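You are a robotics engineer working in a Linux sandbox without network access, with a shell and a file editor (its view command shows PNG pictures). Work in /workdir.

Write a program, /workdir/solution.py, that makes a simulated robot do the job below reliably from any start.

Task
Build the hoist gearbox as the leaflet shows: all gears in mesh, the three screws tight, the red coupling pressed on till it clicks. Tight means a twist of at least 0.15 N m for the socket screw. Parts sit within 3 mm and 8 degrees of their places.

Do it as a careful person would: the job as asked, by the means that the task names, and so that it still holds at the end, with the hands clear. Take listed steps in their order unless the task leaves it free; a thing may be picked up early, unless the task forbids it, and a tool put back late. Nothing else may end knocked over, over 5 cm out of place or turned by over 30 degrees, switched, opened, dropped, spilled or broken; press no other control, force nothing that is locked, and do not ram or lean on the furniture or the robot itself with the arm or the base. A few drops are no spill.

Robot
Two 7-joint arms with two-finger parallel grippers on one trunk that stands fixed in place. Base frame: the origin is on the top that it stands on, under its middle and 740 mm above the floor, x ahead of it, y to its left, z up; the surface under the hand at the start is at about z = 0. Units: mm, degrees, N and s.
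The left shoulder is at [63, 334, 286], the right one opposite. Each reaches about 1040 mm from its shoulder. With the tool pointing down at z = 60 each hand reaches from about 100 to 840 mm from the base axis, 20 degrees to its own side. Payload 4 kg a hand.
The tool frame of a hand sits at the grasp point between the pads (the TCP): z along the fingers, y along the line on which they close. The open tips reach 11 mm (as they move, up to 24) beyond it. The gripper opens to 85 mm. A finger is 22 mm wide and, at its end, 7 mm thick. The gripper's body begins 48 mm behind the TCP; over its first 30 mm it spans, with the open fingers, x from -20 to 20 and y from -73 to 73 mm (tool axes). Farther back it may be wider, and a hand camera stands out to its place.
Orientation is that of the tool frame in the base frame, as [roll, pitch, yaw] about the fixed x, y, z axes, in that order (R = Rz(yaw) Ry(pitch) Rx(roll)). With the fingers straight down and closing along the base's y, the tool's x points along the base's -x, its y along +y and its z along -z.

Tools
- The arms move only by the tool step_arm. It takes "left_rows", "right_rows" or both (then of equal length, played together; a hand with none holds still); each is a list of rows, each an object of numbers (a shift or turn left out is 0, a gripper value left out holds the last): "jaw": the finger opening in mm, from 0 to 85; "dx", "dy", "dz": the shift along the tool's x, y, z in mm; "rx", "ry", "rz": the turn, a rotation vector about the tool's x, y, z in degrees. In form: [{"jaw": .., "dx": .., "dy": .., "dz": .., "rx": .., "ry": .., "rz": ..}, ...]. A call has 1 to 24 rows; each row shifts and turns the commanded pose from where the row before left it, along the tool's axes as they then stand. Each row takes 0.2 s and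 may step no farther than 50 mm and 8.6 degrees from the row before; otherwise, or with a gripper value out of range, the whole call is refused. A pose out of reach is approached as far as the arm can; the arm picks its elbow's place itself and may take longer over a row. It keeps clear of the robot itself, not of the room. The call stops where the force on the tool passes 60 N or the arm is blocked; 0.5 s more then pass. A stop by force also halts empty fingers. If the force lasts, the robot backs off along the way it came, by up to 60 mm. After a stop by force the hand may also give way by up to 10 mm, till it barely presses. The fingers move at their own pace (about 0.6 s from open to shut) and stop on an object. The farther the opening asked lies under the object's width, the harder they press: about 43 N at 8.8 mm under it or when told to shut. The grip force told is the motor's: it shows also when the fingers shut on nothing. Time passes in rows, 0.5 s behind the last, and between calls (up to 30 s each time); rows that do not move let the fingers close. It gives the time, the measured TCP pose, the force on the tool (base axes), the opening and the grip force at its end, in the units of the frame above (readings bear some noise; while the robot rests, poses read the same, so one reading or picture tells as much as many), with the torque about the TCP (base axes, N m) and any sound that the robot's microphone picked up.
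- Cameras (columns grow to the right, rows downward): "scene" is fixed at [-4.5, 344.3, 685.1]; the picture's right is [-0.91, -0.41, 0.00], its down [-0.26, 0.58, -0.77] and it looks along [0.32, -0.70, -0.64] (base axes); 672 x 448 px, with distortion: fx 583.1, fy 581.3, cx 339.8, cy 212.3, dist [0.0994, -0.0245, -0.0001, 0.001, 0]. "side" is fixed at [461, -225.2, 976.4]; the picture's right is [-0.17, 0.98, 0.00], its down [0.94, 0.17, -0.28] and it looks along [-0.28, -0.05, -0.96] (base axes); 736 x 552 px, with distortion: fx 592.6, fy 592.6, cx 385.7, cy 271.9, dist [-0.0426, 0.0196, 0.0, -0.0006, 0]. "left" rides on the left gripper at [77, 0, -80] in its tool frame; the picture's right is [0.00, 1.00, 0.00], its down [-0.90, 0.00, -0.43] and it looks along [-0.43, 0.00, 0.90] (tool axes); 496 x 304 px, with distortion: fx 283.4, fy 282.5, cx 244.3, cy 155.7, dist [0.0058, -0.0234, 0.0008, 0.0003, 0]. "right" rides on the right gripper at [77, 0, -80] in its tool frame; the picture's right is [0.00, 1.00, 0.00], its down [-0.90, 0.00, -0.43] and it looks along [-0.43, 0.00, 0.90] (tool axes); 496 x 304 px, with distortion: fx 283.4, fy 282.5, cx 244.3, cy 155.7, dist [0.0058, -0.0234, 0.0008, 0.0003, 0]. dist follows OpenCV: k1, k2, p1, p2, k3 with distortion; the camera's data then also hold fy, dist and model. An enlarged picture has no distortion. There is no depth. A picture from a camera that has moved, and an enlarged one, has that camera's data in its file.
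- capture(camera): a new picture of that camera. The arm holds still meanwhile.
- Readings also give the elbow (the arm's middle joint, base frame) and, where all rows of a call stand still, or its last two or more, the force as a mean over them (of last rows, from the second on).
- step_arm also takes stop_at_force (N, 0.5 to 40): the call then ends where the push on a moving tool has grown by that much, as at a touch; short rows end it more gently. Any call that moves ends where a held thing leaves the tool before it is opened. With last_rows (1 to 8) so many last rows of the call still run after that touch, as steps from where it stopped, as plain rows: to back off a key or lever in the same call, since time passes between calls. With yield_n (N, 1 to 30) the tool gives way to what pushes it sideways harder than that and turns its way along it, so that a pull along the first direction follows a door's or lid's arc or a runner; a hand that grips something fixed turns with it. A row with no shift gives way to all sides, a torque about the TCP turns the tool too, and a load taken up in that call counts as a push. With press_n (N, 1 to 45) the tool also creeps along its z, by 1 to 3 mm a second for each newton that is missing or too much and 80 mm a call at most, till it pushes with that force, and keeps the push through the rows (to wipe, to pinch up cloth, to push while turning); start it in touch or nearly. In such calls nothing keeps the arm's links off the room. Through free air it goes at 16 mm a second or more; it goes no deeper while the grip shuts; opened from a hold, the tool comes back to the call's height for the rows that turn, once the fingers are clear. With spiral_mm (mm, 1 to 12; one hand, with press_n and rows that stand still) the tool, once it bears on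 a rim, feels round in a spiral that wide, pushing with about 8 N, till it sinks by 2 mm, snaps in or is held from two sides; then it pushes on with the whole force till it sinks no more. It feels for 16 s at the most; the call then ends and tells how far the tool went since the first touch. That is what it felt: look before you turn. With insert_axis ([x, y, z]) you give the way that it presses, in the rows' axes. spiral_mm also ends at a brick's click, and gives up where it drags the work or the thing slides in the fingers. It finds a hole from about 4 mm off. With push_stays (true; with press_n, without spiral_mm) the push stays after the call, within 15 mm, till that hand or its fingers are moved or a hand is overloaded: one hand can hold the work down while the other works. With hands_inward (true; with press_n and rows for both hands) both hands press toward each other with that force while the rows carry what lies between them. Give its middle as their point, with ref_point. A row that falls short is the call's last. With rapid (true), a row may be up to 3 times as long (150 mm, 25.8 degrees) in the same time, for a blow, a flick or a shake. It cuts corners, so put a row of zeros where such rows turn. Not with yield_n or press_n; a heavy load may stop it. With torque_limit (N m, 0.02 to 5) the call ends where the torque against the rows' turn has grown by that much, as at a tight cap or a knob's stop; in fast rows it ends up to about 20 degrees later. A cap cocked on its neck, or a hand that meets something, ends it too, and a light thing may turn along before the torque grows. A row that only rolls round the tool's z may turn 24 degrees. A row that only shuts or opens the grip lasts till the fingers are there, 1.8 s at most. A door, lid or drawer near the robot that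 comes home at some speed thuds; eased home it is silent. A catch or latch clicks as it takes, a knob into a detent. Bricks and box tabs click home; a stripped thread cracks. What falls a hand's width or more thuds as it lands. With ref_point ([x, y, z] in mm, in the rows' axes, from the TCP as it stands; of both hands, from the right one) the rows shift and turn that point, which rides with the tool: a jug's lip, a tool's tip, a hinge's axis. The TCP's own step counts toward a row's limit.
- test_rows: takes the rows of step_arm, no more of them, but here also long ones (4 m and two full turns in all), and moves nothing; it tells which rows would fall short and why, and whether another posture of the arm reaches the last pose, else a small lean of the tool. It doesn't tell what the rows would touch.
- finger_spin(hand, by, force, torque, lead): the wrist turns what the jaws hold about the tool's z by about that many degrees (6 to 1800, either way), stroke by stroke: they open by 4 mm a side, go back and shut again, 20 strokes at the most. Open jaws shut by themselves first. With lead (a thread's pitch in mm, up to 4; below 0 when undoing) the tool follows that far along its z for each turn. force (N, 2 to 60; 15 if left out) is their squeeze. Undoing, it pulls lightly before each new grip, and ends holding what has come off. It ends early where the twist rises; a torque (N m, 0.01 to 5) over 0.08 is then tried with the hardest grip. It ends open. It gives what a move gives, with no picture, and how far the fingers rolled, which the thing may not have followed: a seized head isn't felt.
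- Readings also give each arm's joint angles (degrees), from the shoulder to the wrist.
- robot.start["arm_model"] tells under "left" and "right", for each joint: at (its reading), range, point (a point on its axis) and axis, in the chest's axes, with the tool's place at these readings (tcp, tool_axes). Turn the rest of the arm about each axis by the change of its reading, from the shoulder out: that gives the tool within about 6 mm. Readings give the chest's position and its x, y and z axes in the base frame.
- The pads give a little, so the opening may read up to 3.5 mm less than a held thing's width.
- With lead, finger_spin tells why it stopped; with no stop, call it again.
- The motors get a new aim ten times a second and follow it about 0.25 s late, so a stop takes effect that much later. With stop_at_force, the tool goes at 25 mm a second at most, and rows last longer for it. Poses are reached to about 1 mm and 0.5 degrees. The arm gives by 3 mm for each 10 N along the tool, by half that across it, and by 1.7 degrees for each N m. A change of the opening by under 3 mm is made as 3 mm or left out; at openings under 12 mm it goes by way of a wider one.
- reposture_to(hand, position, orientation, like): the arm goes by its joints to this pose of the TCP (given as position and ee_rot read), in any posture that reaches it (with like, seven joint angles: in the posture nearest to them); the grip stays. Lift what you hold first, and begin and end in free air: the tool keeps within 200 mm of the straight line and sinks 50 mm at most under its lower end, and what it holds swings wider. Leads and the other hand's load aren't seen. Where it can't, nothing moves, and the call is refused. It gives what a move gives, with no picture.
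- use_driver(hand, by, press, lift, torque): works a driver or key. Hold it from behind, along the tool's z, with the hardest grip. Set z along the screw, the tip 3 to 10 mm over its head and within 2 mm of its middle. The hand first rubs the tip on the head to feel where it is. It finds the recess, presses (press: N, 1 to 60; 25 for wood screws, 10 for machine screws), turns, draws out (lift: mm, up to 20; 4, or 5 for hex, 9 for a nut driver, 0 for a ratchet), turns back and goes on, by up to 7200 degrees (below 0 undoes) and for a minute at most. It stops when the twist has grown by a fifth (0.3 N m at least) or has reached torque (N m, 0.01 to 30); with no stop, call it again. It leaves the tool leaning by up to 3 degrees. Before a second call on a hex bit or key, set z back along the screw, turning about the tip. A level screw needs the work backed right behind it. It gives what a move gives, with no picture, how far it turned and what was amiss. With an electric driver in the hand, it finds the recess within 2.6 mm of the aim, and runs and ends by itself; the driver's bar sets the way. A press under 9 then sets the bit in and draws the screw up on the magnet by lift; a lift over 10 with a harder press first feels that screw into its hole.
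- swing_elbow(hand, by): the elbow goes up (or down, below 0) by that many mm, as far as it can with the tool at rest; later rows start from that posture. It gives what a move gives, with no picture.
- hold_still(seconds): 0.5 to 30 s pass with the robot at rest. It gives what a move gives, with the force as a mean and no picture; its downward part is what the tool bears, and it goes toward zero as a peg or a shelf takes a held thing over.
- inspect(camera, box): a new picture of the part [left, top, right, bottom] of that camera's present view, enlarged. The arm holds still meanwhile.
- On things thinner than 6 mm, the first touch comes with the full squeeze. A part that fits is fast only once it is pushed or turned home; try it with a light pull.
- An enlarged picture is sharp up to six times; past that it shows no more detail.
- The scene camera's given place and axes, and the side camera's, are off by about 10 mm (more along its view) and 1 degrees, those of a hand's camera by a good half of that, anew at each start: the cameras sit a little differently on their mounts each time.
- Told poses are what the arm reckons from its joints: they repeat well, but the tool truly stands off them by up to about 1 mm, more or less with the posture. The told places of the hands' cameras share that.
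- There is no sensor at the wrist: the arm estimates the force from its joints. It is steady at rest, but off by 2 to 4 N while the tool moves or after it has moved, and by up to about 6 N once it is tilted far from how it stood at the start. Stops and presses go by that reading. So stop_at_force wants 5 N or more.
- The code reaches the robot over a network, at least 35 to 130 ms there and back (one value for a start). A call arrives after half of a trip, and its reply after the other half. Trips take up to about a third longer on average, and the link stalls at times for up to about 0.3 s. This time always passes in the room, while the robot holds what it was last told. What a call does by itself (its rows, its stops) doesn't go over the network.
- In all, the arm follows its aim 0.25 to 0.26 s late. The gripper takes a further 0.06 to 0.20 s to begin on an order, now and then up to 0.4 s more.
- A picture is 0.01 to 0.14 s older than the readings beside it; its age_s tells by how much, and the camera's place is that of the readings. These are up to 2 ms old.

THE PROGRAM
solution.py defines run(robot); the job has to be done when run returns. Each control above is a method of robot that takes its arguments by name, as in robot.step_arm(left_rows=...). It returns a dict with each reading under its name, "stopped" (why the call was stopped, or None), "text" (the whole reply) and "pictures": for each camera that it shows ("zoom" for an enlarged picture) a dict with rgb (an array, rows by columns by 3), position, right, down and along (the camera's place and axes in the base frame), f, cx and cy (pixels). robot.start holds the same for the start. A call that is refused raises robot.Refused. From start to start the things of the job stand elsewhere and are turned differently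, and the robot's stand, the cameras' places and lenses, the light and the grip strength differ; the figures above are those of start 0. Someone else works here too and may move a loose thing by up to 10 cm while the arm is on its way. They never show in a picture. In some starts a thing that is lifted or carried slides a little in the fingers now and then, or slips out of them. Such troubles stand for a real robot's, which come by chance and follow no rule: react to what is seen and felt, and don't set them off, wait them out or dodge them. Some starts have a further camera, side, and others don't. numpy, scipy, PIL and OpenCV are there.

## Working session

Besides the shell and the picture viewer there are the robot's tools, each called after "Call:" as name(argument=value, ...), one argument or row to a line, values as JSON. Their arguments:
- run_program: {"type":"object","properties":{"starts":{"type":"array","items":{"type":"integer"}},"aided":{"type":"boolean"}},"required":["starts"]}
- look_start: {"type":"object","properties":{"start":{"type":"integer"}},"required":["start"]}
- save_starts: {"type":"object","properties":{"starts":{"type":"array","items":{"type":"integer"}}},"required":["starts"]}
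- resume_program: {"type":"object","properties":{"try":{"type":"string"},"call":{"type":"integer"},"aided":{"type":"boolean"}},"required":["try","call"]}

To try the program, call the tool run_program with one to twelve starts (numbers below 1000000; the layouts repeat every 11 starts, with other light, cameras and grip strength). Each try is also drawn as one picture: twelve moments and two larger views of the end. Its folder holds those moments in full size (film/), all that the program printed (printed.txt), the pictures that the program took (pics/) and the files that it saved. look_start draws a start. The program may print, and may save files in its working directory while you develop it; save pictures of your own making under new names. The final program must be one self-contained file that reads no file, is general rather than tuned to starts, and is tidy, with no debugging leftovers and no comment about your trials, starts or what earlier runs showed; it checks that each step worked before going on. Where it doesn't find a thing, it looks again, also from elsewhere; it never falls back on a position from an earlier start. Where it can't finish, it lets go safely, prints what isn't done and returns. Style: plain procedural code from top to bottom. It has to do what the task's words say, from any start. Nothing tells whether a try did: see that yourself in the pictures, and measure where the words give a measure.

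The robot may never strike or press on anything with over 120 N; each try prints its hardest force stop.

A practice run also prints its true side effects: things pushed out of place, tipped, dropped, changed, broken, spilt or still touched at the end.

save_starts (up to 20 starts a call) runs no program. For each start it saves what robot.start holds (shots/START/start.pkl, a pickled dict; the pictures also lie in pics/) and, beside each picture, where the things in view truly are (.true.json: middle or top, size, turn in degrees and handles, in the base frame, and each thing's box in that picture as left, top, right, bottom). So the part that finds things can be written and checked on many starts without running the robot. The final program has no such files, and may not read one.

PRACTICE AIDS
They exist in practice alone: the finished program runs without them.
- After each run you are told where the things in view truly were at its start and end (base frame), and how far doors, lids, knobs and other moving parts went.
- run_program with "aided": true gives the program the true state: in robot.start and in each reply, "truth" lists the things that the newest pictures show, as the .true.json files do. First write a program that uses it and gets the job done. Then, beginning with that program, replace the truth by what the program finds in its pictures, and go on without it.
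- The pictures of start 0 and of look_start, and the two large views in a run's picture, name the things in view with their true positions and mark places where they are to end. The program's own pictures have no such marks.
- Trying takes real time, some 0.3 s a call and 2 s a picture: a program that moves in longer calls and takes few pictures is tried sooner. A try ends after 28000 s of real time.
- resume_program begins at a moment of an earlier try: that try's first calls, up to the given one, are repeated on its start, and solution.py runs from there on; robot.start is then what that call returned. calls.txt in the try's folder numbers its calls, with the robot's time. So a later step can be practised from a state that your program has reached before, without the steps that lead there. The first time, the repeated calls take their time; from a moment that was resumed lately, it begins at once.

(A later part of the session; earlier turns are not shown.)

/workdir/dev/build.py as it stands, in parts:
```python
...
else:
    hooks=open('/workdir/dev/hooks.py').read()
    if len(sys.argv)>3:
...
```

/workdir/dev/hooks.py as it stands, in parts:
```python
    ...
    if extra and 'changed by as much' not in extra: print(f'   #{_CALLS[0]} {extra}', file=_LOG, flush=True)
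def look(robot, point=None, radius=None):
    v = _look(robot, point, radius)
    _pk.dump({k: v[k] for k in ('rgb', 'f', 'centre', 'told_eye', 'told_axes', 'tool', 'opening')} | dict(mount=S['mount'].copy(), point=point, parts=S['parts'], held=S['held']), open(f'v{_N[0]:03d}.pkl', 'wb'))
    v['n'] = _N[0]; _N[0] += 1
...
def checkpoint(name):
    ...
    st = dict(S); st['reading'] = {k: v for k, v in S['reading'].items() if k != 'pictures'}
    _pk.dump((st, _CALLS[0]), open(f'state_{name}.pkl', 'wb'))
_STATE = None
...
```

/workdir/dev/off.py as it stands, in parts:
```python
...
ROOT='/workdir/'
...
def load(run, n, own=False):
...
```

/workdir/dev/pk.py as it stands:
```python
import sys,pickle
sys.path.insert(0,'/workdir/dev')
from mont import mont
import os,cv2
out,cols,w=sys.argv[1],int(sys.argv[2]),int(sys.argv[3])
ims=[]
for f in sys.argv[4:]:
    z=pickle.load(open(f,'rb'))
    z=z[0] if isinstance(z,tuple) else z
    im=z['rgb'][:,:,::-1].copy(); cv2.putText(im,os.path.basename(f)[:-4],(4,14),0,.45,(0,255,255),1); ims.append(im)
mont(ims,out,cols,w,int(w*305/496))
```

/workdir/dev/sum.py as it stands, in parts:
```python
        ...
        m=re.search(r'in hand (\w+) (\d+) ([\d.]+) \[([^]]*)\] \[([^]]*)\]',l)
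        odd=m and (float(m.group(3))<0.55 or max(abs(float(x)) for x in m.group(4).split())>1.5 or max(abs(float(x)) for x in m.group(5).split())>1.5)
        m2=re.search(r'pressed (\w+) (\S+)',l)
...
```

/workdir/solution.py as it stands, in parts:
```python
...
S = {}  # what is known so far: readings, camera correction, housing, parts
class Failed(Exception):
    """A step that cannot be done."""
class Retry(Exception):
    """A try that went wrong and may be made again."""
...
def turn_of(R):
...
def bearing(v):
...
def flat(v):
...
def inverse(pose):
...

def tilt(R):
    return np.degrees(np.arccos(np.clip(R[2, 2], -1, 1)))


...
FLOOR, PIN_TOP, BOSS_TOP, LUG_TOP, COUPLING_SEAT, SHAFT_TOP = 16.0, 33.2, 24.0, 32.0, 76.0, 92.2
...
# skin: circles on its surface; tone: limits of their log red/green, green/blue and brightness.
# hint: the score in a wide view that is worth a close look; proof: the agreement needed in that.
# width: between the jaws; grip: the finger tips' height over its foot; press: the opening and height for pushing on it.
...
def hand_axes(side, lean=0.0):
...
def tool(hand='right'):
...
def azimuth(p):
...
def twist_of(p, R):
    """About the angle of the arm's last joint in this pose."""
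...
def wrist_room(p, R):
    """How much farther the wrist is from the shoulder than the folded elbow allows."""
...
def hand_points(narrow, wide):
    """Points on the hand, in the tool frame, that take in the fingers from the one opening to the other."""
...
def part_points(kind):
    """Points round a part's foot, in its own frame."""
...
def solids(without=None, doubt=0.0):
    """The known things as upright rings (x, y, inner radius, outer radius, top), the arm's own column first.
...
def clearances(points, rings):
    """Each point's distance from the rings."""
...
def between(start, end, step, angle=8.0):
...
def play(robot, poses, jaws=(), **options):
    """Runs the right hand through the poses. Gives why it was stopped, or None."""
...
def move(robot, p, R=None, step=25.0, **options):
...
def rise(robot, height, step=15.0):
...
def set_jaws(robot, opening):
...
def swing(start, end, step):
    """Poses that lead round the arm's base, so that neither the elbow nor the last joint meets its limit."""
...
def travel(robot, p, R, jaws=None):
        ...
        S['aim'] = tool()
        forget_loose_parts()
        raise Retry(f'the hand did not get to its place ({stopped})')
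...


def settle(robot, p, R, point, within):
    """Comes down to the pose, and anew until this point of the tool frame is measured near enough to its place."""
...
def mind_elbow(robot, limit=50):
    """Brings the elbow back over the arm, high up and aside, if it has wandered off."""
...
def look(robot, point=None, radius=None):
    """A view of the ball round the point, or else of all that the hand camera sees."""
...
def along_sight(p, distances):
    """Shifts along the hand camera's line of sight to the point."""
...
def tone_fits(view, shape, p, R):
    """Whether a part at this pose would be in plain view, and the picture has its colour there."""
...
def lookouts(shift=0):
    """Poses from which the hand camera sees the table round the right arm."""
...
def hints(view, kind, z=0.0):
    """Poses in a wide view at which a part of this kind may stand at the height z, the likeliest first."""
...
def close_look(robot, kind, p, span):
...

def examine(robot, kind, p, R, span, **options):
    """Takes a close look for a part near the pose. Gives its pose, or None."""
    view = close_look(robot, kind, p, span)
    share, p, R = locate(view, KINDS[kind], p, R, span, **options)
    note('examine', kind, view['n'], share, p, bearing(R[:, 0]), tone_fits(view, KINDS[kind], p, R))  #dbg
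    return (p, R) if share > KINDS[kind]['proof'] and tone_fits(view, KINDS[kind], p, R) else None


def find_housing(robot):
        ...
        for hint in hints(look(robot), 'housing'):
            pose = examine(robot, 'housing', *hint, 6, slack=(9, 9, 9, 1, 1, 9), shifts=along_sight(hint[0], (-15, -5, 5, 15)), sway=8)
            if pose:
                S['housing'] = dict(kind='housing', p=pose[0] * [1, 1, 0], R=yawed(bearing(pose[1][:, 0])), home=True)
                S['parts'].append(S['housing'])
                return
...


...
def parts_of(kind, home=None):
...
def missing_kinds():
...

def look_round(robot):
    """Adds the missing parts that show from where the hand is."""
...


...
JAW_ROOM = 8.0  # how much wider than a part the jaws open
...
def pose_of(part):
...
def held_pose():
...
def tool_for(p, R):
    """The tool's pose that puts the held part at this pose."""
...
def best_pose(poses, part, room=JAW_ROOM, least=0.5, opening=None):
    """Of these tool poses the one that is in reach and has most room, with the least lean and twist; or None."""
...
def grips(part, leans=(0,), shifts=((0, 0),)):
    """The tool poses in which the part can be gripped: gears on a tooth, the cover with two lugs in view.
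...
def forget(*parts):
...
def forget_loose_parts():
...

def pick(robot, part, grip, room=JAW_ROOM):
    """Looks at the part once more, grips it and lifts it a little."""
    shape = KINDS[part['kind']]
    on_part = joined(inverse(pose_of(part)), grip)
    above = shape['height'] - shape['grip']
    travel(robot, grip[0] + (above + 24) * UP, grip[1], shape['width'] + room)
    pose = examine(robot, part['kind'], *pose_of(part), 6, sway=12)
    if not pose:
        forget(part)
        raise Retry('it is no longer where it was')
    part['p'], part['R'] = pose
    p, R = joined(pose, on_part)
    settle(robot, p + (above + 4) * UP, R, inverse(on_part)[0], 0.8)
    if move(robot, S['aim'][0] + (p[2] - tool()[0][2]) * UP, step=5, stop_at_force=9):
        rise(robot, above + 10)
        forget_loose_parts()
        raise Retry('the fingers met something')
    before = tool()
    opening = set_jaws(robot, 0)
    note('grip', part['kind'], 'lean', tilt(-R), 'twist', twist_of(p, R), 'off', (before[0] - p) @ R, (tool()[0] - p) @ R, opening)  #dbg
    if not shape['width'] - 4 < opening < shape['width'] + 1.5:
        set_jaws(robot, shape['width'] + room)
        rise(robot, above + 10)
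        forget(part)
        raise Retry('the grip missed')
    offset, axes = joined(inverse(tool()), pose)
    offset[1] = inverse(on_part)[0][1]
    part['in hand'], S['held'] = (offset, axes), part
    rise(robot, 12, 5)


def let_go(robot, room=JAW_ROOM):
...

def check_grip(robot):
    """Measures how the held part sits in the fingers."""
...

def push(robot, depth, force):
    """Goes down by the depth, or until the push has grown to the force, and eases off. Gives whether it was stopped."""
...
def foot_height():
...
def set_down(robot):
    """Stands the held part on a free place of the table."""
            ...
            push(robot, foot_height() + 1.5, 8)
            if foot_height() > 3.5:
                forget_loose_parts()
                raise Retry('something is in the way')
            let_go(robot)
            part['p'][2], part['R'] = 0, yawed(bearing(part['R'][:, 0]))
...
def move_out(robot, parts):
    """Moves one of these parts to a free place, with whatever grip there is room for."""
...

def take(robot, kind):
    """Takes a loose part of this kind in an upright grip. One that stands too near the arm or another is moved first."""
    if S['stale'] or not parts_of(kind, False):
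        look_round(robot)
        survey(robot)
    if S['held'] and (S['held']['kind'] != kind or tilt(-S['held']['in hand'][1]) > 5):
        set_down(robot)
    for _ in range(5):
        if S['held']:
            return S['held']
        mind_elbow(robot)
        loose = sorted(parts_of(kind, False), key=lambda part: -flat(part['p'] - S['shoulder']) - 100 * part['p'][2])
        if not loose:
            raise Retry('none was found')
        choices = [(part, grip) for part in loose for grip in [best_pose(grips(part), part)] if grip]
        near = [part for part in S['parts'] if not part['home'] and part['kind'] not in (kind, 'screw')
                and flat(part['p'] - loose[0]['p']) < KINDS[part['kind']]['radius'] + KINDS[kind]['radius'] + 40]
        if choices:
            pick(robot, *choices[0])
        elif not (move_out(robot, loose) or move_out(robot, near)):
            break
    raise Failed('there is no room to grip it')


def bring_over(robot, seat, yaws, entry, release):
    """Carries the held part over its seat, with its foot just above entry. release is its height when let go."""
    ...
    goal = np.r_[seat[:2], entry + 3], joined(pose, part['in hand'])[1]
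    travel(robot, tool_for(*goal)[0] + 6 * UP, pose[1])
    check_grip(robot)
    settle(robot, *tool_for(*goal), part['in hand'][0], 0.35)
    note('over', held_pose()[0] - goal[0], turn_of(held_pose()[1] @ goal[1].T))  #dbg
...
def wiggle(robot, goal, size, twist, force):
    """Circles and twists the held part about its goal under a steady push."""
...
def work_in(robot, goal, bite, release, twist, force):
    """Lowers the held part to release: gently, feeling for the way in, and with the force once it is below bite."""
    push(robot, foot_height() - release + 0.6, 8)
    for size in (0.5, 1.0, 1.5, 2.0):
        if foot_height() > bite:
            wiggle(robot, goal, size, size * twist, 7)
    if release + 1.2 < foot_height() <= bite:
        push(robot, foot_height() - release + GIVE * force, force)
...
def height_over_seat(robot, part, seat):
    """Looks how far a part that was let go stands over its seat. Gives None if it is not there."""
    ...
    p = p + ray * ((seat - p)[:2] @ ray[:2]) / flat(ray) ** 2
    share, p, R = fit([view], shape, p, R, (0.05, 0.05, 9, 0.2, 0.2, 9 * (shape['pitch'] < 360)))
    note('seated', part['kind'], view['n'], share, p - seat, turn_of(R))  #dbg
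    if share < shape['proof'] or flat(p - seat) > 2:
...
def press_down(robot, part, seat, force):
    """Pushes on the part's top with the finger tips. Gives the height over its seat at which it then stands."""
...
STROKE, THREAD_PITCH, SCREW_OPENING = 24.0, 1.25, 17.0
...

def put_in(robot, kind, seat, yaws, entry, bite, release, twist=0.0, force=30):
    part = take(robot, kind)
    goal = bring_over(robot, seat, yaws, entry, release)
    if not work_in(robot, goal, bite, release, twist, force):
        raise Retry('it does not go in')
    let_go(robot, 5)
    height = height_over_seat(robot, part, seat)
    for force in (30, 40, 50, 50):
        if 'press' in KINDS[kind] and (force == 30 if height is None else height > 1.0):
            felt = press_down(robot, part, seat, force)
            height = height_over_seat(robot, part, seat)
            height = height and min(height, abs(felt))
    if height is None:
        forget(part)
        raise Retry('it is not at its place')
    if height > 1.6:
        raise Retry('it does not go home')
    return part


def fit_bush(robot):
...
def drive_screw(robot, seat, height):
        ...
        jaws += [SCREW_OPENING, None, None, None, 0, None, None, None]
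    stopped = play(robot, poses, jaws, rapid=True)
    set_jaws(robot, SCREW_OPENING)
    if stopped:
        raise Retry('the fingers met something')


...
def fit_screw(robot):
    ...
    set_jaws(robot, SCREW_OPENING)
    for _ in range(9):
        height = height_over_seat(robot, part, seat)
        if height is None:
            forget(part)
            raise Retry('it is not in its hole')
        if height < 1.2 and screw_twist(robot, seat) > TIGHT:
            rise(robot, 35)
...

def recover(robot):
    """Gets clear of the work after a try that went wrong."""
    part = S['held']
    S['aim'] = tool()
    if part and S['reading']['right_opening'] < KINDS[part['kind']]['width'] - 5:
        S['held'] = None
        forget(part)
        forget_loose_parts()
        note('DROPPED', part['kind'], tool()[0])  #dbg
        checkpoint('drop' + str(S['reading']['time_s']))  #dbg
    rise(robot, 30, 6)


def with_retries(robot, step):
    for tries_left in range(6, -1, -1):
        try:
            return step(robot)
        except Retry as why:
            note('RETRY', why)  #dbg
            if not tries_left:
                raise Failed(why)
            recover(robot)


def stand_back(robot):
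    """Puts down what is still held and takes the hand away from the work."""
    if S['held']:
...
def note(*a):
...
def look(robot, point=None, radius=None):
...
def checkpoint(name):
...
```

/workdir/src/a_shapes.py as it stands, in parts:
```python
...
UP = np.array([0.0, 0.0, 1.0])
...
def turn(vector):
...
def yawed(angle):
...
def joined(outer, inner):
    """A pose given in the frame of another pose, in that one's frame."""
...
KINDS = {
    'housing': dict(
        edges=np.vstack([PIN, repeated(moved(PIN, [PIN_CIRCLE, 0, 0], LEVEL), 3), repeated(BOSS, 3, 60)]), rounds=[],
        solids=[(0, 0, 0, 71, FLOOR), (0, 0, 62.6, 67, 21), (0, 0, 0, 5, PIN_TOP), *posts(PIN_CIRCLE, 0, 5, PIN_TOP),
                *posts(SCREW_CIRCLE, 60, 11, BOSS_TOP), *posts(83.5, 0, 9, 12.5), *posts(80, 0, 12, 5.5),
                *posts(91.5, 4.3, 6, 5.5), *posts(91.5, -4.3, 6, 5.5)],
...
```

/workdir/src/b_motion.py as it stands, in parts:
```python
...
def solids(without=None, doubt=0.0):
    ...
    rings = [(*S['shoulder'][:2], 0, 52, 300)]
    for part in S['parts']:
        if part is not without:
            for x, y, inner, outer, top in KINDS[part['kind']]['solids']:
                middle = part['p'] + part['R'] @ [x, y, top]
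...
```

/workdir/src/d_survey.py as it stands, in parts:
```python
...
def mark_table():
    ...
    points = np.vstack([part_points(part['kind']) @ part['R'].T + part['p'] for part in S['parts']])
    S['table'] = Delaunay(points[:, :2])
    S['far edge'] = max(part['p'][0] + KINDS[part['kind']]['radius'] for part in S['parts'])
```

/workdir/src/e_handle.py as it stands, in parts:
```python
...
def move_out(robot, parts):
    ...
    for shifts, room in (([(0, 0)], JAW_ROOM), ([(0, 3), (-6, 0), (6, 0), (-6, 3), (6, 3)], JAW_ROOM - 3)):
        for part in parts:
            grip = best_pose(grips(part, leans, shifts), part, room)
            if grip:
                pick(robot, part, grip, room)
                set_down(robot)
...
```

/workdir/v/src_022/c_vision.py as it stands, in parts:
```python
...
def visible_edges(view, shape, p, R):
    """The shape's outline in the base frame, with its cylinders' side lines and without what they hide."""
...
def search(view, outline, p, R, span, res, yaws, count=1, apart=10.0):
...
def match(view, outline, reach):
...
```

```bash
cd /workdir; grep -B3 -A6 'RETRY the hand did' runs/024_start25/log.txt | cut -c1-110; ls runs/024_start25/v*.pkl | wc -l; n=$(grep 'examine sun' runs/024_start25/log.txt | head -3 | tail -1 | awk '{print $5}'); echo $n; python3 dev/pk.py v/m.png 3 496 runs/024_start25/v0$((n+1)).pkl runs/024_start25/v0$((n+2)).pkl runs/024_start9/v073.pkl $(for k in $(grep -A30 'DROPPED screw' runs/024_start1/log.txt | grep 'examine screw' | awk '{print $5}' | head -3); do printf 'runs/024_start1/v%03d.pkl ' $k; done); for s in 1 25; do grep -B2 -A0 'RETRY it slipped' runs/024_start$s/full.txt | cut -c1-290 | sed 's/F\[.*T\[[^]]*\]//'; done
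```

```text
[322 t518] push 8 False [ 255.39 -516.24    0.01] [0.1, -0.1, 3.4]
[327 t524] examine sun 82 0.86 [ 255.58 -516.63   -0.01] 39.64 True
[330 t530] grip sun lean 0.00 twist 3.30 off [-0.39 -0.49  0.57] [ 0.02 -0.31  0.37] 13.70
[333 t538] RETRY the hand did not get to its place (stopped in row 5 (right hand): the force on the tool chang
[334 t540] sun phases [-0.23 -2.78  3.06]
[336 t540] examine screw 84 0.92 [ 395.37 -114.87   10.18] -0.00 True
[337 t540] examine screw 85 0.87 [395.31 -74.86  10.29] 0.00 True
   #339 heard: thud | stopped in row 1 (right hand): the held thing left the tool; the commanded pose is now t
[339 t548] RETRY it slipped out of the fingers
[339 t548] DROPPED sun [ 140.6 -501.4  189.6]
177
81
   #200 [320.3, -398.2, 42.1] [180.0, 0.5, -15.7]  o41.6 g48.1 j[-19, 28, -5, 138, 10, 14, -11]  
   #201 [331.2, -372.4, 96.4] [179.9, 0.2, -10.2]  o0.0 g36.5 j[-18, 19, -11, 134, 8, 28, -9]  stopped in row 6 (right hand): the held thing left the tool; the commanded pose is now the measured one
[201 t302] RETRY it slipped out of the fingers
--
   #306 [320.0, -400.9, 41.7] [179.9, 0.0, -15.9]  o41.6 g48.6 j[-18, 28, -3, 139, 6, 13, -6]  
   #307 [329.9, -351.3, 96.0] [179.7, -0.2, -6.9]  o0.0 g23.5 j[-11, 18, -8, 135, 6, 27, -9]  stopped in row 7 (right hand): the held thing left the tool; the commanded pose is now the measured one
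[307 t466] RETRY it slipped out of the fingers
--
   #508 [400.3, -111.9, 64.3] [179.9, -0.1, 29.8]  o13.3 g48.4 j[32, 34, -1, 113, 1, 33, -4]  
   #509 [345.0, -142.1, 99.7] [-180.0, -0.4, -18.9]  o0.0 g38.9 j[43, 24, 12, 124, -8, 34, -44]  stopped in row 10 (right hand): the held thing left the tool; the commanded pose is now the measured one
[509 t985] RETRY it slipped out of the fingers
   #240 [336.6, -406.5, 41.2] [-179.8, -0.1, -11.6]  o41.4 g54.2 j[-15, 29, 1, 136, -2, 15, 6]  
   #241 [314.7, -152.4, 94.8] [179.6, -0.1, 40.6]  o0.0 g26.2 j[25, 22, -13, 128, 10, 30, -5]  stopped in row 15 (right hand): the held thing left the tool; the commanded pose is now the measured one
[241 t386] RETRY it slipped out of the fingers
--
   #338 [156.8, -499.7, 187.8] [-179.7, -0.7, -59.8]  o13.3 g54.7 j[-47, -7, 13, 138, 2, 48, -1]  
   #339 [140.6, -501.4, 189.6] [-179.6, -0.1, -64.9]  o0.0 g44.1 j[-49, -8, 15, 138, 2, 49, -2]  heard: thud | stopped in row 1 (right hand): the held thing left the tool; the commanded pose is now the measured one
[339 t548] RETRY it slipped out of the fingers
```

View /workdir/v/m.png

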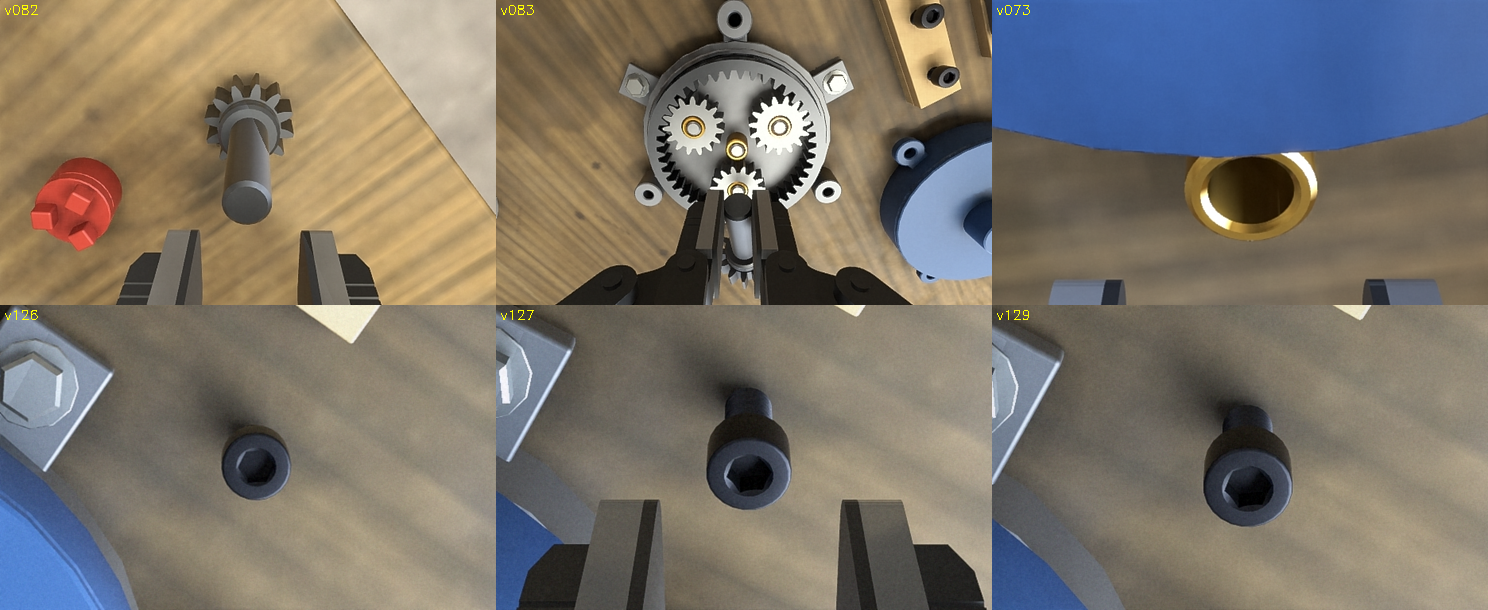

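```bash
cd /workdir/dev; cat > x9.py <<'EOF'
from off import *
import collections
def rel(view, shape, p, R):
    shown, hit, _, _ = match(view, visible_edges(view, shape, p, R), 0.25); return hit.sum()/max(shown.sum(),1), shown.mean()
for d in sorted(glob.glob(ROOT+'runs/024_start*'))+sorted(glob.glob(ROOT+'runs/022_start[579]')):
    for l in open(d+'/log.txt'):
        m=re.search(r'seated sun (\d+) ([\d.]+) \[([^]]*)\] \[([^]]*)\]',l)
        if m:
            v=load(d,int(m.group(1)),True); seat=v['parts'][0]['p']+16*UP; sh=KINDS['sun']
            R=yawed(float(m.group(4).split()[2])); out=[]
            for tx,ty in itertools.product((-2.5,0,2.5),repeat=2):
                s,p,R2=fit([v],sh,seat,turn([tx,ty,0])@R,(0.1,0.1,9,9,9,9),(2,1.2,.7,.45,.3))
                out.append((s,p-seat,R2[:2,2]*76))
            s,p,top=max(out,key=lambda o:o[0]); print(d[-11:],m.group(2),round(s,2),p,top)
st=collections.defaultdict(list)
for d in sorted(glob.glob(ROOT+'runs/024_start*'))[:8]:
    seen=set()
    for l in open(d+'/log.txt'):
        m=re.search(r'in hand (\w+) (\d+) ',l)
        if m and m.group(1) not in seen:
            k=m.group(1); seen.add(k); v=load(d,int(m.group(2)),True); p,R=joined(v['tool'],v['held']['in hand']); small=KINDS[k]['radius']<10
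            row=[]
            for dz in (0,2,4,7,12,25):
                s,p2,R2=locate(v,KINDS[k],p+dz*UP,R,3,(9, 9, 0.02 if small else 0.2, 0.2, 0.2, 9),sway=12)
                row.append((rel(v,KINDS[k],p2,R2)[0],np.linalg.norm(p2-p-dz*UP)))
            st[k].append(row)
for k,a in st.items():
    a=np.array(a); print(k,'agree',a[:,0,0].min().round(2),a[:,1:,0].max(0),'shift',a[:,0,1].max().round(2),a[:,1:,1].min(0))
EOF
python3 x9.py
```

```text
/024_start1 0.76 0.76 [-0.03 -0.01  0.34] [0.07 0.14]
024_start10 0.80 0.8 [-0.16  0.12 -0.81] [-0.33  0.05]
024_start20 0.83 0.82 [ 0.02 -0.07 -0.42] [0.39 0.29]
024_start21 0.81 0.81 [ 0.12 -0.1  -1.05] [ 0.02 -0.36]
024_start22 0.83 0.83 [ 0.06  0.05 -2.17] [-0.14 -0.25]
024_start23 0.85 0.85 [-0.12  0.15 -0.33] [-0.11  0.11]
024_start24 0.62 0.83 [ 0.03 -0.1   0.94] [1.68 3.44]
/024_start5 0.81 0.8 [-0.15  0.1   0.54] [-0.22  0.37]
/024_start6 0.53 0.77 [-0.06 -0.03  2.96] [2.51 4.43]
/024_start7 0.61 0.75 [-0.05 -0.02  0.63] [1.58 1.14]
/022_start5 0.47 0.7 [-0.09  0.02  4.33] [4.94 4.63]
/022_start7 0.44 0.73 [-0.05 -0.03  3.93] [4.82 4.43]
/022_start9 0.61 0.77 [-0.   -0.07  0.87] [1.76 2.72]
bush agree 0.91 [0.99 0.75 0.45 0.41 0.69] shift 1.11 [1.54 3.11 3.69 1.59 2.87]
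ring agree 0.86 [0.75 0.36 0.34 0.31 0.25] shift 1.26 [0.54 1.52 2.27 0.46 0.92]
planet agree 0.95 [0.97 0.5  0.27 0.29 0.34] shift 1.12 [1.03 2.56 1.61 1.27 1.88]
sun agree 0.64 [0.82 0.79 0.67 0.43 0.34] shift 1.03 [1.18 2.3  1.99 1.14 2.28]
cover agree 0.78 [0.83 0.5  0.3  0.23 0.27] shift 1.41 [1.08 1.99 1.55 2.34 1.83]
screw agree 0.7 [0.8  0.63 0.42 0.38 0.5 ] shift 1.36 [1.3  2.71 2.93 1.   2.83]
coupling agree 0.67 [0.57 0.47 0.4  0.28 0.38] shift 0.67 [0.99 2.32 1.96 3.22 2.68]
```

```bash
cd /workdir; cat > dev/ed.py <<'EOF'
A,B,C,D,E,F=[f'/workdir/src/{x}.py' for x in ('a_shapes','b_motion','c_vision','d_survey','e_handle','f_steps')]
def sub(f, a, b):
    s=open(f).read(); assert s.count(a)==1, (f,s.count(a),a); open(f,'w').write(s.replace(a,b))
def func(f, name, text):
    """replaces a whole top-level function"""
    import re
    s=open(f).read(); i=s.index(f'def {name}(')
    m=re.search(r'\n\n\n(?=\S)',s[i:]); j=i+m.start() if m else len(s.rstrip('\n'))
    open(f,'w').write(s[:i]+text.strip('\n')+s[j:])
EOF
python3 - <<'EOF'
import sys; sys.path.insert(0,'dev')
from ed import *
func(B,'travel','''
def cross(robot, p, R, jaws=None):
    """Goes up as far as the things on the way make it needful, and across until the hand is over the pose."""
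    held, (p0, R0), opening = S['held'], S['aim'], S['reading']['right_opening']
    hand = hand_points(*sorted([opening, opening if jaws is None else jaws]))
    load = part_points(held['kind']) @ held['in hand'][1].T + held['in hand'][0] if held else hand[:1]
    rings, step = solids(held, 100)[1:], 26 if held else 45
    for height in np.arange(min(p0[2], p[2]), 330, 6):
        start, end = (np.r_[p0[:2], max(p0[2], height)], R0), (np.r_[p[:2], max(p[2], height)], R)
        clouds = (np.vstack([hand, load]) @ Rq.T + q for q, Rq in [start] + swing(start, end, 15))
        if all(cloud[:, 2].min() > 22 and (not len(rings) or clearances(cloud, rings).min() > 8) for cloud in clouds):
            break
    up = between(S['aim'], start, step / 2)
    check_arrival(play(robot, up + swing(start, end, step), [None] * len(up) + [jaws]), end[0])


def come_down(robot, p, R):
    if S['aim'][0][2] > p[2] + 0.5:
        check_arrival(move(robot, p, R, 5, stop_at_force=14), p)
    if np.linalg.norm(tool()[0] - p) > 2 and not S['held']:
        S['aim'] = tool()
        move(robot, p, R)


def check_arrival(stopped, p):
    if stopped or np.linalg.norm(tool()[0] - p) > 8:
        S['stale'] = True
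        raise Retry(f'the hand did not get to its place ({stopped})')


def travel(robot, p, R, jaws=None):
    cross(robot, p, R, jaws)
    come_down(robot, p, R)
''')
func(C,'agreement','''
def agreement(views, shape, p, R, least=0.5):
    """The share of the shape's edges that the views bear out; it is low too if less than the least share shows."""
    hits = shown = total = 0
    for view in views:
        outline = visible_edges(view, shape, p, R)
        in_view, hit, _, _ = match(view, outline, 0.25)
        hits, shown, total = hits + hit.sum(), shown + in_view.sum(), total + len(outline)
    return hits / max(shown, least * total)
''')
func(D,'examine','''
def examine(robot, kind, p, R, span, **options):
    """Takes a close look for a part near the pose. Gives its pose and the view, or None."""
    view = close_look(robot, kind, p, span)
    share, p, R = locate(view, KINDS[kind], p, R, span, **options)
    note('examine', kind, view['n'], share, p, bearing(R[:, 0]), tone_fits(view, KINDS[kind], p, R))  #dbg
    return (p, R, view) if share > KINDS[kind]['proof'] else None
''')
sub(D,"""            pose = examine(robot, 'housing', *hint, 6, slack=(9, 9, 9, 1, 1, 9), shifts=along_sight(hint[0], (-15, -5, 5, 15)), sway=8)
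            if pose:
                S['housing'] = dict(kind='housing', p=pose[0] * [1, 1, 0], R=yawed(bearing(pose[1][:, 0])), home=True)
""","""            seen = examine(robot, 'housing', *hint, 6, slack=(9, 9, 9, 1, 1, 9), sway=8,
                           shifts=along_sight(hint[0], (-15, -5, 5, 15)))
            if seen:
                S['housing'] = dict(kind='housing', p=seen[0] * [1, 1, 0], R=yawed(bearing(seen[1][:, 0])), home=True)
""")
func(D,'look_round','''
def look_round(robot, heights):
    """Adds the missing parts that show from where the hand is, standing at about one of these heights."""
    view = look(robot)
    for kind, z in itertools.product(missing_kinds(), heights):
        for p, R in hints(view, kind, z + 10 * (kind == 'screw')) if kind in missing_kinds() else ():
            if kind in missing_kinds() and clearances(part_points(kind) * 0.5 @ R.T + p + 6 * UP, solids()).min() > 0:
                seen = examine(robot, kind, p, R, 5, sway=max(8, 400 / KINDS[kind]['radius']),
                               shifts=along_sight(p, (-6, 0, 6) if len(heights) > 1 else (0,)))
                if seen and tone_fits(seen[2], KINDS[kind], *seen[:2]):
                    S['parts'].append(dict(kind=kind, p=seen[0], R=seen[1], home=False))
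                    if len(heights) > 1:
                        S['parts'][-1]['view'] = seen[2]
''')
func(D,'survey','''
def survey(robot, heights=(0,)):
    for p, R in lookouts()[::-1] + lookouts(-18):
        if missing_kinds():
            mind_elbow(robot)
            travel(robot, p, R, 85)
            look_round(robot, heights)


def survey_again(robot):
    """Finds all loose parts anew, since one has been moved or has fallen."""
    S['parts'] = [part for part in S['parts'] if part['home']]
    p = tool()[0]
    travel(robot, np.r_[p[:2], max(p[2], 200)], hand_axes(azimuth(p)), 85)
    look_round(robot, (0, 16, 32))
    survey(robot, (0, 16, 32))
    S['stale'] = False


def measure(robot, part):
    """Finds the height and tilt of a part that may have fallen anywhere, with a second view from another side."""
    shape, first = KINDS[part['kind']], part.pop('view')
    middle = part['p'] + part['R'][:, 2] * shape['height'] / 2
    sight = unit(middle - first['eye'])
    poses = [(middle + z * UP, hand_axes(azimuth(middle) + twist)) for z in range(110, 290, 30) for twist in (0, -80, 80)]
    p, R = min((pose for pose in poses if wrist_room(*pose) > 6),
               key=lambda pose: pose[0][2] / 1000 + unit(middle - pose[0] - pose[1] @ S['lens']['offset']) @ sight)
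    travel(robot, p, R, 85)
    view = close_look(robot, part['kind'], part['p'], 10)
    _, p, R = locate(view, shape, part['p'], part['R'], 3, shifts=np.outer(np.arange(-24, 25, 4), sight), sway=12)
    rays = np.stack([sight, unit(view['eye'] - p - R[:, 2] * shape['height'] / 2)], 1)
    p = part['p'] + sight * np.linalg.lstsq(rays, p - part['p'], rcond=None)[0][0]
    share, p, R = fit([first, view], shape, p, R, (9, 9, 9, 2, 2, 9 * (shape['pitch'] < 360)))
    note('measured', part['kind'], view['n'], share, p, tilt(R))  #dbg
    if share < shape['proof']:
        raise Retry('it is not where it seemed to be')
    part['p'], part['R'] = p, R if tilt(R) > 5 else yawed(bearing(R[:, 0]))
    for level in (0, 10) if part['kind'] == 'screw' else (0,):
        if abs(p[2] - level) < 2.5:
            p[2] = level
''')
sub(A,"def tilt(R):","def unit(v):\n    return v / np.linalg.norm(v)\n\n\ndef tilt(R):")
func(E,'forget','')
func(E,'forget_loose_parts','')
func(E,'pick','''
def pick(robot, part, grip, room=JAW_ROOM):
    """Looks at the part once more, grips it and lifts it a little."""
    shape = KINDS[part['kind']]
    on_part = joined(inverse(pose_of(part)), grip)
    above = shape['height'] - shape['grip']
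    travel(robot, grip[0] + (above + 24) * UP, grip[1], shape['width'] + room)
    seen = examine(robot, part['kind'], *pose_of(part), 6, sway=12)
    if not seen:
        raise Retry('it is no longer where it was')
    pose = part['p'], part['R'] = seen[:2]
    p, R = joined(pose, on_part)
    settle(robot, p + (above + 4) * UP, R, inverse(on_part)[0], 0.8)
    if move(robot, S['aim'][0] + (p[2] - tool()[0][2]) * UP, step=5, stop_at_force=9):
        rise(robot, above)
        raise Retry('the fingers met something')
    before = tool()  #dbg
    opening = set_jaws(robot, 0)
    note('grip', part['kind'], 'lean', tilt(-R), 'twist', twist_of(p, R), 'off', (before[0] - p) @ R, (tool()[0] - p) @ R, opening)  #dbg
    if not shape['width'] - 4 < opening < shape['width'] + 1.5:
        set_jaws(robot, shape['width'] + room)
        rise(robot, above)
        raise Retry('the grip missed')
    offset, axes = joined(inverse(tool()), pose)
    offset[1] = inverse(on_part)[0][1]
    part['in hand'], part['from'], S['held'] = (offset, axes), tool(), part
    rise(robot, 12, 5)
''')
func(E,'check_grip','''
def grip_holds(robot):
    """Measures how the held part sits in the fingers. Gives False if it has slid in them."""
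    part, shape, (p, R) = S['held'], KINDS[S['held']['kind']], held_pose()
    view = close_look(robot, part['kind'], p, 3)
    _, p_seen, R_seen = locate(view, shape, p, R, 3, (9, 9, 0.02 if shape['radius'] < 10 else 0.2, 0.2, 0.2, 9), sway=12)
    share = agreement([view], shape, p_seen, R_seen, 0.15)
    note('in hand', part['kind'], view['n'], share, (p_seen - p) @ tool()[1], turn_of(R_seen @ R.T) @ tool()[1])  #dbg
    if share < 0.52 or np.linalg.norm(p_seen - p) > 1.9:
        return False
    part['in hand'] = joined(inverse(tool()), (p_seen, R_seen))
    return True


def put_back(robot):
    """Returns the held part to where it stood, minding that it may hang lower in the fingers now."""
    part, shape, (p, R) = S['held'], KINDS[S['held']['kind']], S['held']['from']
    slide = shape['height'] - shape['grip']
    part['in hand'] = joined(inverse(tool()), (held_pose()[0] - slide * UP, held_pose()[1]))
    travel(robot, p + (slide + 22) * UP, R)
    settle(robot, p + (slide + 16) * UP, R, np.zeros(3), 0.4)
    push(robot, slide + 17, 8)
    let_go(robot)
''')
sub(E,"""            if foot_height() > 3.5:
                forget_loose_parts()
                raise Retry('something is in the way')
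""","""            if foot_height() > 3.5 and grip_holds(robot):
                raise Retry('something is in the way')
""")
func(E,'take','''
def take(robot, kind):
    """Takes a loose part of this kind in an upright grip. One that stands too near the arm or another is moved first."""
    if S['stale'] or not parts_of(kind, False):
        survey_again(robot)
    for _ in range(5):
        mind_elbow(robot)
        loose = sorted(parts_of(kind, False), key=lambda part: -flat(part['p'] - S['shoulder']) - 100 * part['p'][2])
        if not loose:
            raise Retry('none was found')
        part = next((part for part in loose if best_pose(grips(part), part)), None)
        if 'view' in (part or loose[0]):
            measure(robot, part or loose[0])
        elif part:
            pick(robot, part, best_pose(grips(part), part))
            return part
        elif not move_out(robot, loose[:1]):
            reach = KINDS[kind]['radius'] + 40
            if not move_out(robot, [other for other in S['parts'] if not other['home'] and other['kind'] != 'screw'
                                    and flat(other['p'] - loose[0]['p']) < KINDS[other['kind']]['radius'] + reach]):
                break
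    raise Failed('there is no room to grip it')
''')
sub(E,"""    travel(robot, tool_for(*goal)[0] + 6 * UP, pose[1])
    check_grip(robot)
""","""    cross(robot, tool_for(*goal)[0] + 6 * UP, pose[1])
    if not grip_holds(robot):
        raise Retry('it has slid in the fingers')
    come_down(robot, tool_for(*goal)[0] + 6 * UP, pose[1])
""")
sub(E,"""    for size in (0.5, 1.0, 1.5, 2.0):
        if foot_height() > bite:
            wiggle(robot, goal, size, size * twist, 7)
""","""    for size in (0.5, 1.0, 1.5, 2.0, 3.0):
        if foot_height() > bite:
            wiggle(robot, goal, size, size * twist, 7)
            push(robot, foot_height() - release + 0.6, 8)
""")
sub(E,"""    share, p, R = fit([view], shape, p, R, (0.05, 0.05, 9, 0.2, 0.2, 9 * (shape['pitch'] < 360)))
""","""    leans, slack = ((-2.5, 0, 2.5), 9) if part['kind'] == 'sun' else ((0,), 0.2)
    share, p, R = max((fit([view], shape, p, turn([x, y, 0]) @ R, (0.05, 0.05, 9, slack, slack, 9 * (shape['pitch'] < 360)),
                           (1.8, 1.2, 0.7, 0.45, 0.3)[part['kind'] != 'sun':]) for x in leans for y in leans),
                      key=lambda found: found[0])
""")
func(F,'put_in','''
def put_in(robot, kind, seat, yaws, entry, bite, release, twist=0.0, force=30):
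    part = take(robot, kind)
    goal = bring_over(robot, seat, yaws, entry, release)
    if not work_in(robot, goal, bite, release, twist, force):
        raise Retry('it does not go in')
    let_go(robot, 5)
    felt = np.inf
    for force in (30, 40, 50, 50, None):
        height = height_over_seat(robot, part, seat)
        if height is None and (force != 30 or 'press' not in KINDS[kind]):
            raise Retry('it is not at its place')
        off = np.inf if height is None else max(min(height, felt), 0.7 * KINDS[kind]['height'] * flat(part['R'][:, 2]))
        last = force is None or 'press' not in KINDS[kind]
        if off < (1.8 if last else 1.0):
            return part
        if last:
            raise Retry('it does not go home')
        felt = abs(press_down(robot, part, seat, force))
''')
sub(F,"""    stopped = play(robot, poses, jaws, rapid=True)
    set_jaws(robot, SCREW_OPENING)
    if stopped:
        raise Retry('the fingers met something')
""","""    move(robot, *poses[0])
    play(robot, poses, jaws, rapid=True)
    set_jaws(robot, SCREW_OPENING)
""")
sub(F,"""    for _ in range(9):
        height = height_over_seat(robot, part, seat)
        if height is None:
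            forget(part)
            raise Retry('it is not in its hole')
""","""    for _ in range(12):
        height = height_over_seat(robot, part, seat)
        if height is None:
            rise(robot, 20)
            height = height_over_seat(robot, part, seat)
        if height is None:
            raise Retry('it is not in its hole')
        seat = np.r_[part['p'][:2], FLOOR]
""")
sub(F,"""        forget(part)
        raise Retry('it is not at its place')
    for _ in range(3):""","""        raise Retry('it is not at its place')
    for _ in range(3):""")
func(F,'recover','''
def recover(robot):
    """Gets clear of the work after a try that went wrong, and empties the hand."""
    S['aim'], S['stale'] = tool(), True
    if S['held'] and S['reading']['right_opening'] < KINDS[S['held']['kind']]['width'] - 5:
        note('DROPPED', S['held']['kind'], tool()[0])  #dbg
        S['held'] = None
        checkpoint('drop' + str(S['reading']['time_s']))  #dbg
    rise(robot, 30, 6)
    if S['held']:
        put_back(robot)
''')
func(F,'with_retries','''
def with_retries(robot, step):
    why = None
    for _ in range(7):
        try:
            if why:
                recover(robot)
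            return step(robot)
        except Retry as trouble:
            why = trouble
            note('RETRY', why)  #dbg
    raise Failed(why)
''')
sub(F,"""    if S['held']:
        set_down(robot)
    travel(robot, *lookouts()[1], 85)""","""    if S['held']:
        recover(robot)
    travel(robot, *lookouts()[1], 85)""")
import re
s=open(E).read(); open(E,'w').write(re.sub(r'\n{4,}','\n\n\n',s))
EOF
grep -n 'forget' src/*.py; python3 dev/build.py dev t_all; python3 -m pyflakes solution.py 2>/dev/null | head
```

```text
(no output)
```

```bash
cd /workdir; python3 - <<'EOF'
import sys; sys.path.insert(0,'dev')
from ed import *
func(D,'look_round','''
def middle_of(kind, p, R):
    return p + R[:, 2] * KINDS[kind]['height'] / 2


def is_new(view, kind, p, R):
    """Whether a part at this pose would be neither inside a known thing nor in line with a known part of its kind."""
    middle = middle_of(kind, p, R)
    sight = unit(middle - view['eye'])
    apart = [np.linalg.norm(np.cross(middle_of(kind, part['p'], part['R']) - middle, sight)) for part in parts_of(kind)]
    return (kind in missing_kinds() and min(apart, default=np.inf) > KINDS[kind]['radius'] + 5
            and clearances(part_points(kind) * 0.5 @ R.T + p + 6 * UP, solids()).min() > 0)


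def look_round(robot, heights):
    """Adds the missing parts that show from where the hand is, standing at about one of these heights."""
    view = look(robot)
    for kind, z in itertools.product(missing_kinds(), heights):
        for p, R in hints(view, kind, z + 10 * (kind == 'screw')):
            if is_new(view, kind, p, R):
                seen = examine(robot, kind, p, R, 5, sway=max(8, 400 / KINDS[kind]['radius']),
                               shifts=along_sight(p, (-6, 0, 6) if z else (0,)))
                if seen and tone_fits(seen[2], KINDS[kind], *seen[:2]):
                    S['parts'].append(dict(kind=kind, p=seen[0], R=seen[1], view=seen[2], home=False))
''')
func(D,'survey','''
def survey(robot, heights=(0,), first=()):
    for p, R in [*first, *lookouts()[::-1], *lookouts(-18)]:
        if missing_kinds():
            mind_elbow(robot)
            travel(robot, p, R, 85)
            look_round(robot, heights)
''')
func(D,'survey_again','''
def survey_again(robot):
    """Finds all loose parts anew, since one has been moved or has fallen."""
    here = np.r_[tool()[0][:2], 200], hand_axes(azimuth(tool()[0]))
    travel(robot, *here, 85)
    S['parts'] = [part for part in S['parts'] if part['home']]
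    for heights in ((0,), (16, 32)):
        survey(robot, heights, [here])
    S['stale'] = False
''')
sub(D,"middle = part['p'] + part['R'][:, 2] * shape['height'] / 2\n","middle = middle_of(part['kind'], part['p'], part['R'])\n")
sub(D,"unit(view['eye'] - p - R[:, 2] * shape['height'] / 2)","unit(view['eye'] - middle_of(part['kind'], p, R))")
sub(D,"""    S['table'] = Delaunay""","""    for part in S['parts']:
        part.pop('view', None)
    S['table'] = Delaunay""")
sub(E,"""        for part in parts:
            grip = best_pose(grips(part, leans, shifts), part, room)""","""        for part in parts:
            if 'view' in part:
                measure(robot, part)
            grip = best_pose(grips(part, leans, shifts), part, room)""")
s=open('dev/hooks.py').read()
s=s.replace("parts=S['parts'], held=S['held'])","parts=[_bare(q) for q in S['parts']], held=_bare(S['held']))")
s=s.replace("def look(robot,","def _bare(q): return q and {k: v for k, v in q.items() if k != 'view'}\ndef look(robot,")
s=s.replace("    _pk.dump((st,","    st['parts'] = [q if q is S['held'] else _bare(q) for q in S['parts']]\n    _pk.dump((st,")
open('dev/hooks.py','w').write(s)
EOF
sed -i 's/float(m.group(3))<0.55 or max(abs(float(x)) for x in m.group(4).split())>1.5 or max(abs(float(x)) for x in m.group(5).split())>1.5/float(m.group(3))<0.55 or max(abs(float(x)) for x in m.group(4).split())>1.5/; s/if .RETRY. in l or/if "measured " in l and "pose" not in l or "RETRY" in l or/' dev/sum.py; python3 dev/build.py dev t_all
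```

```text
(no output)
```

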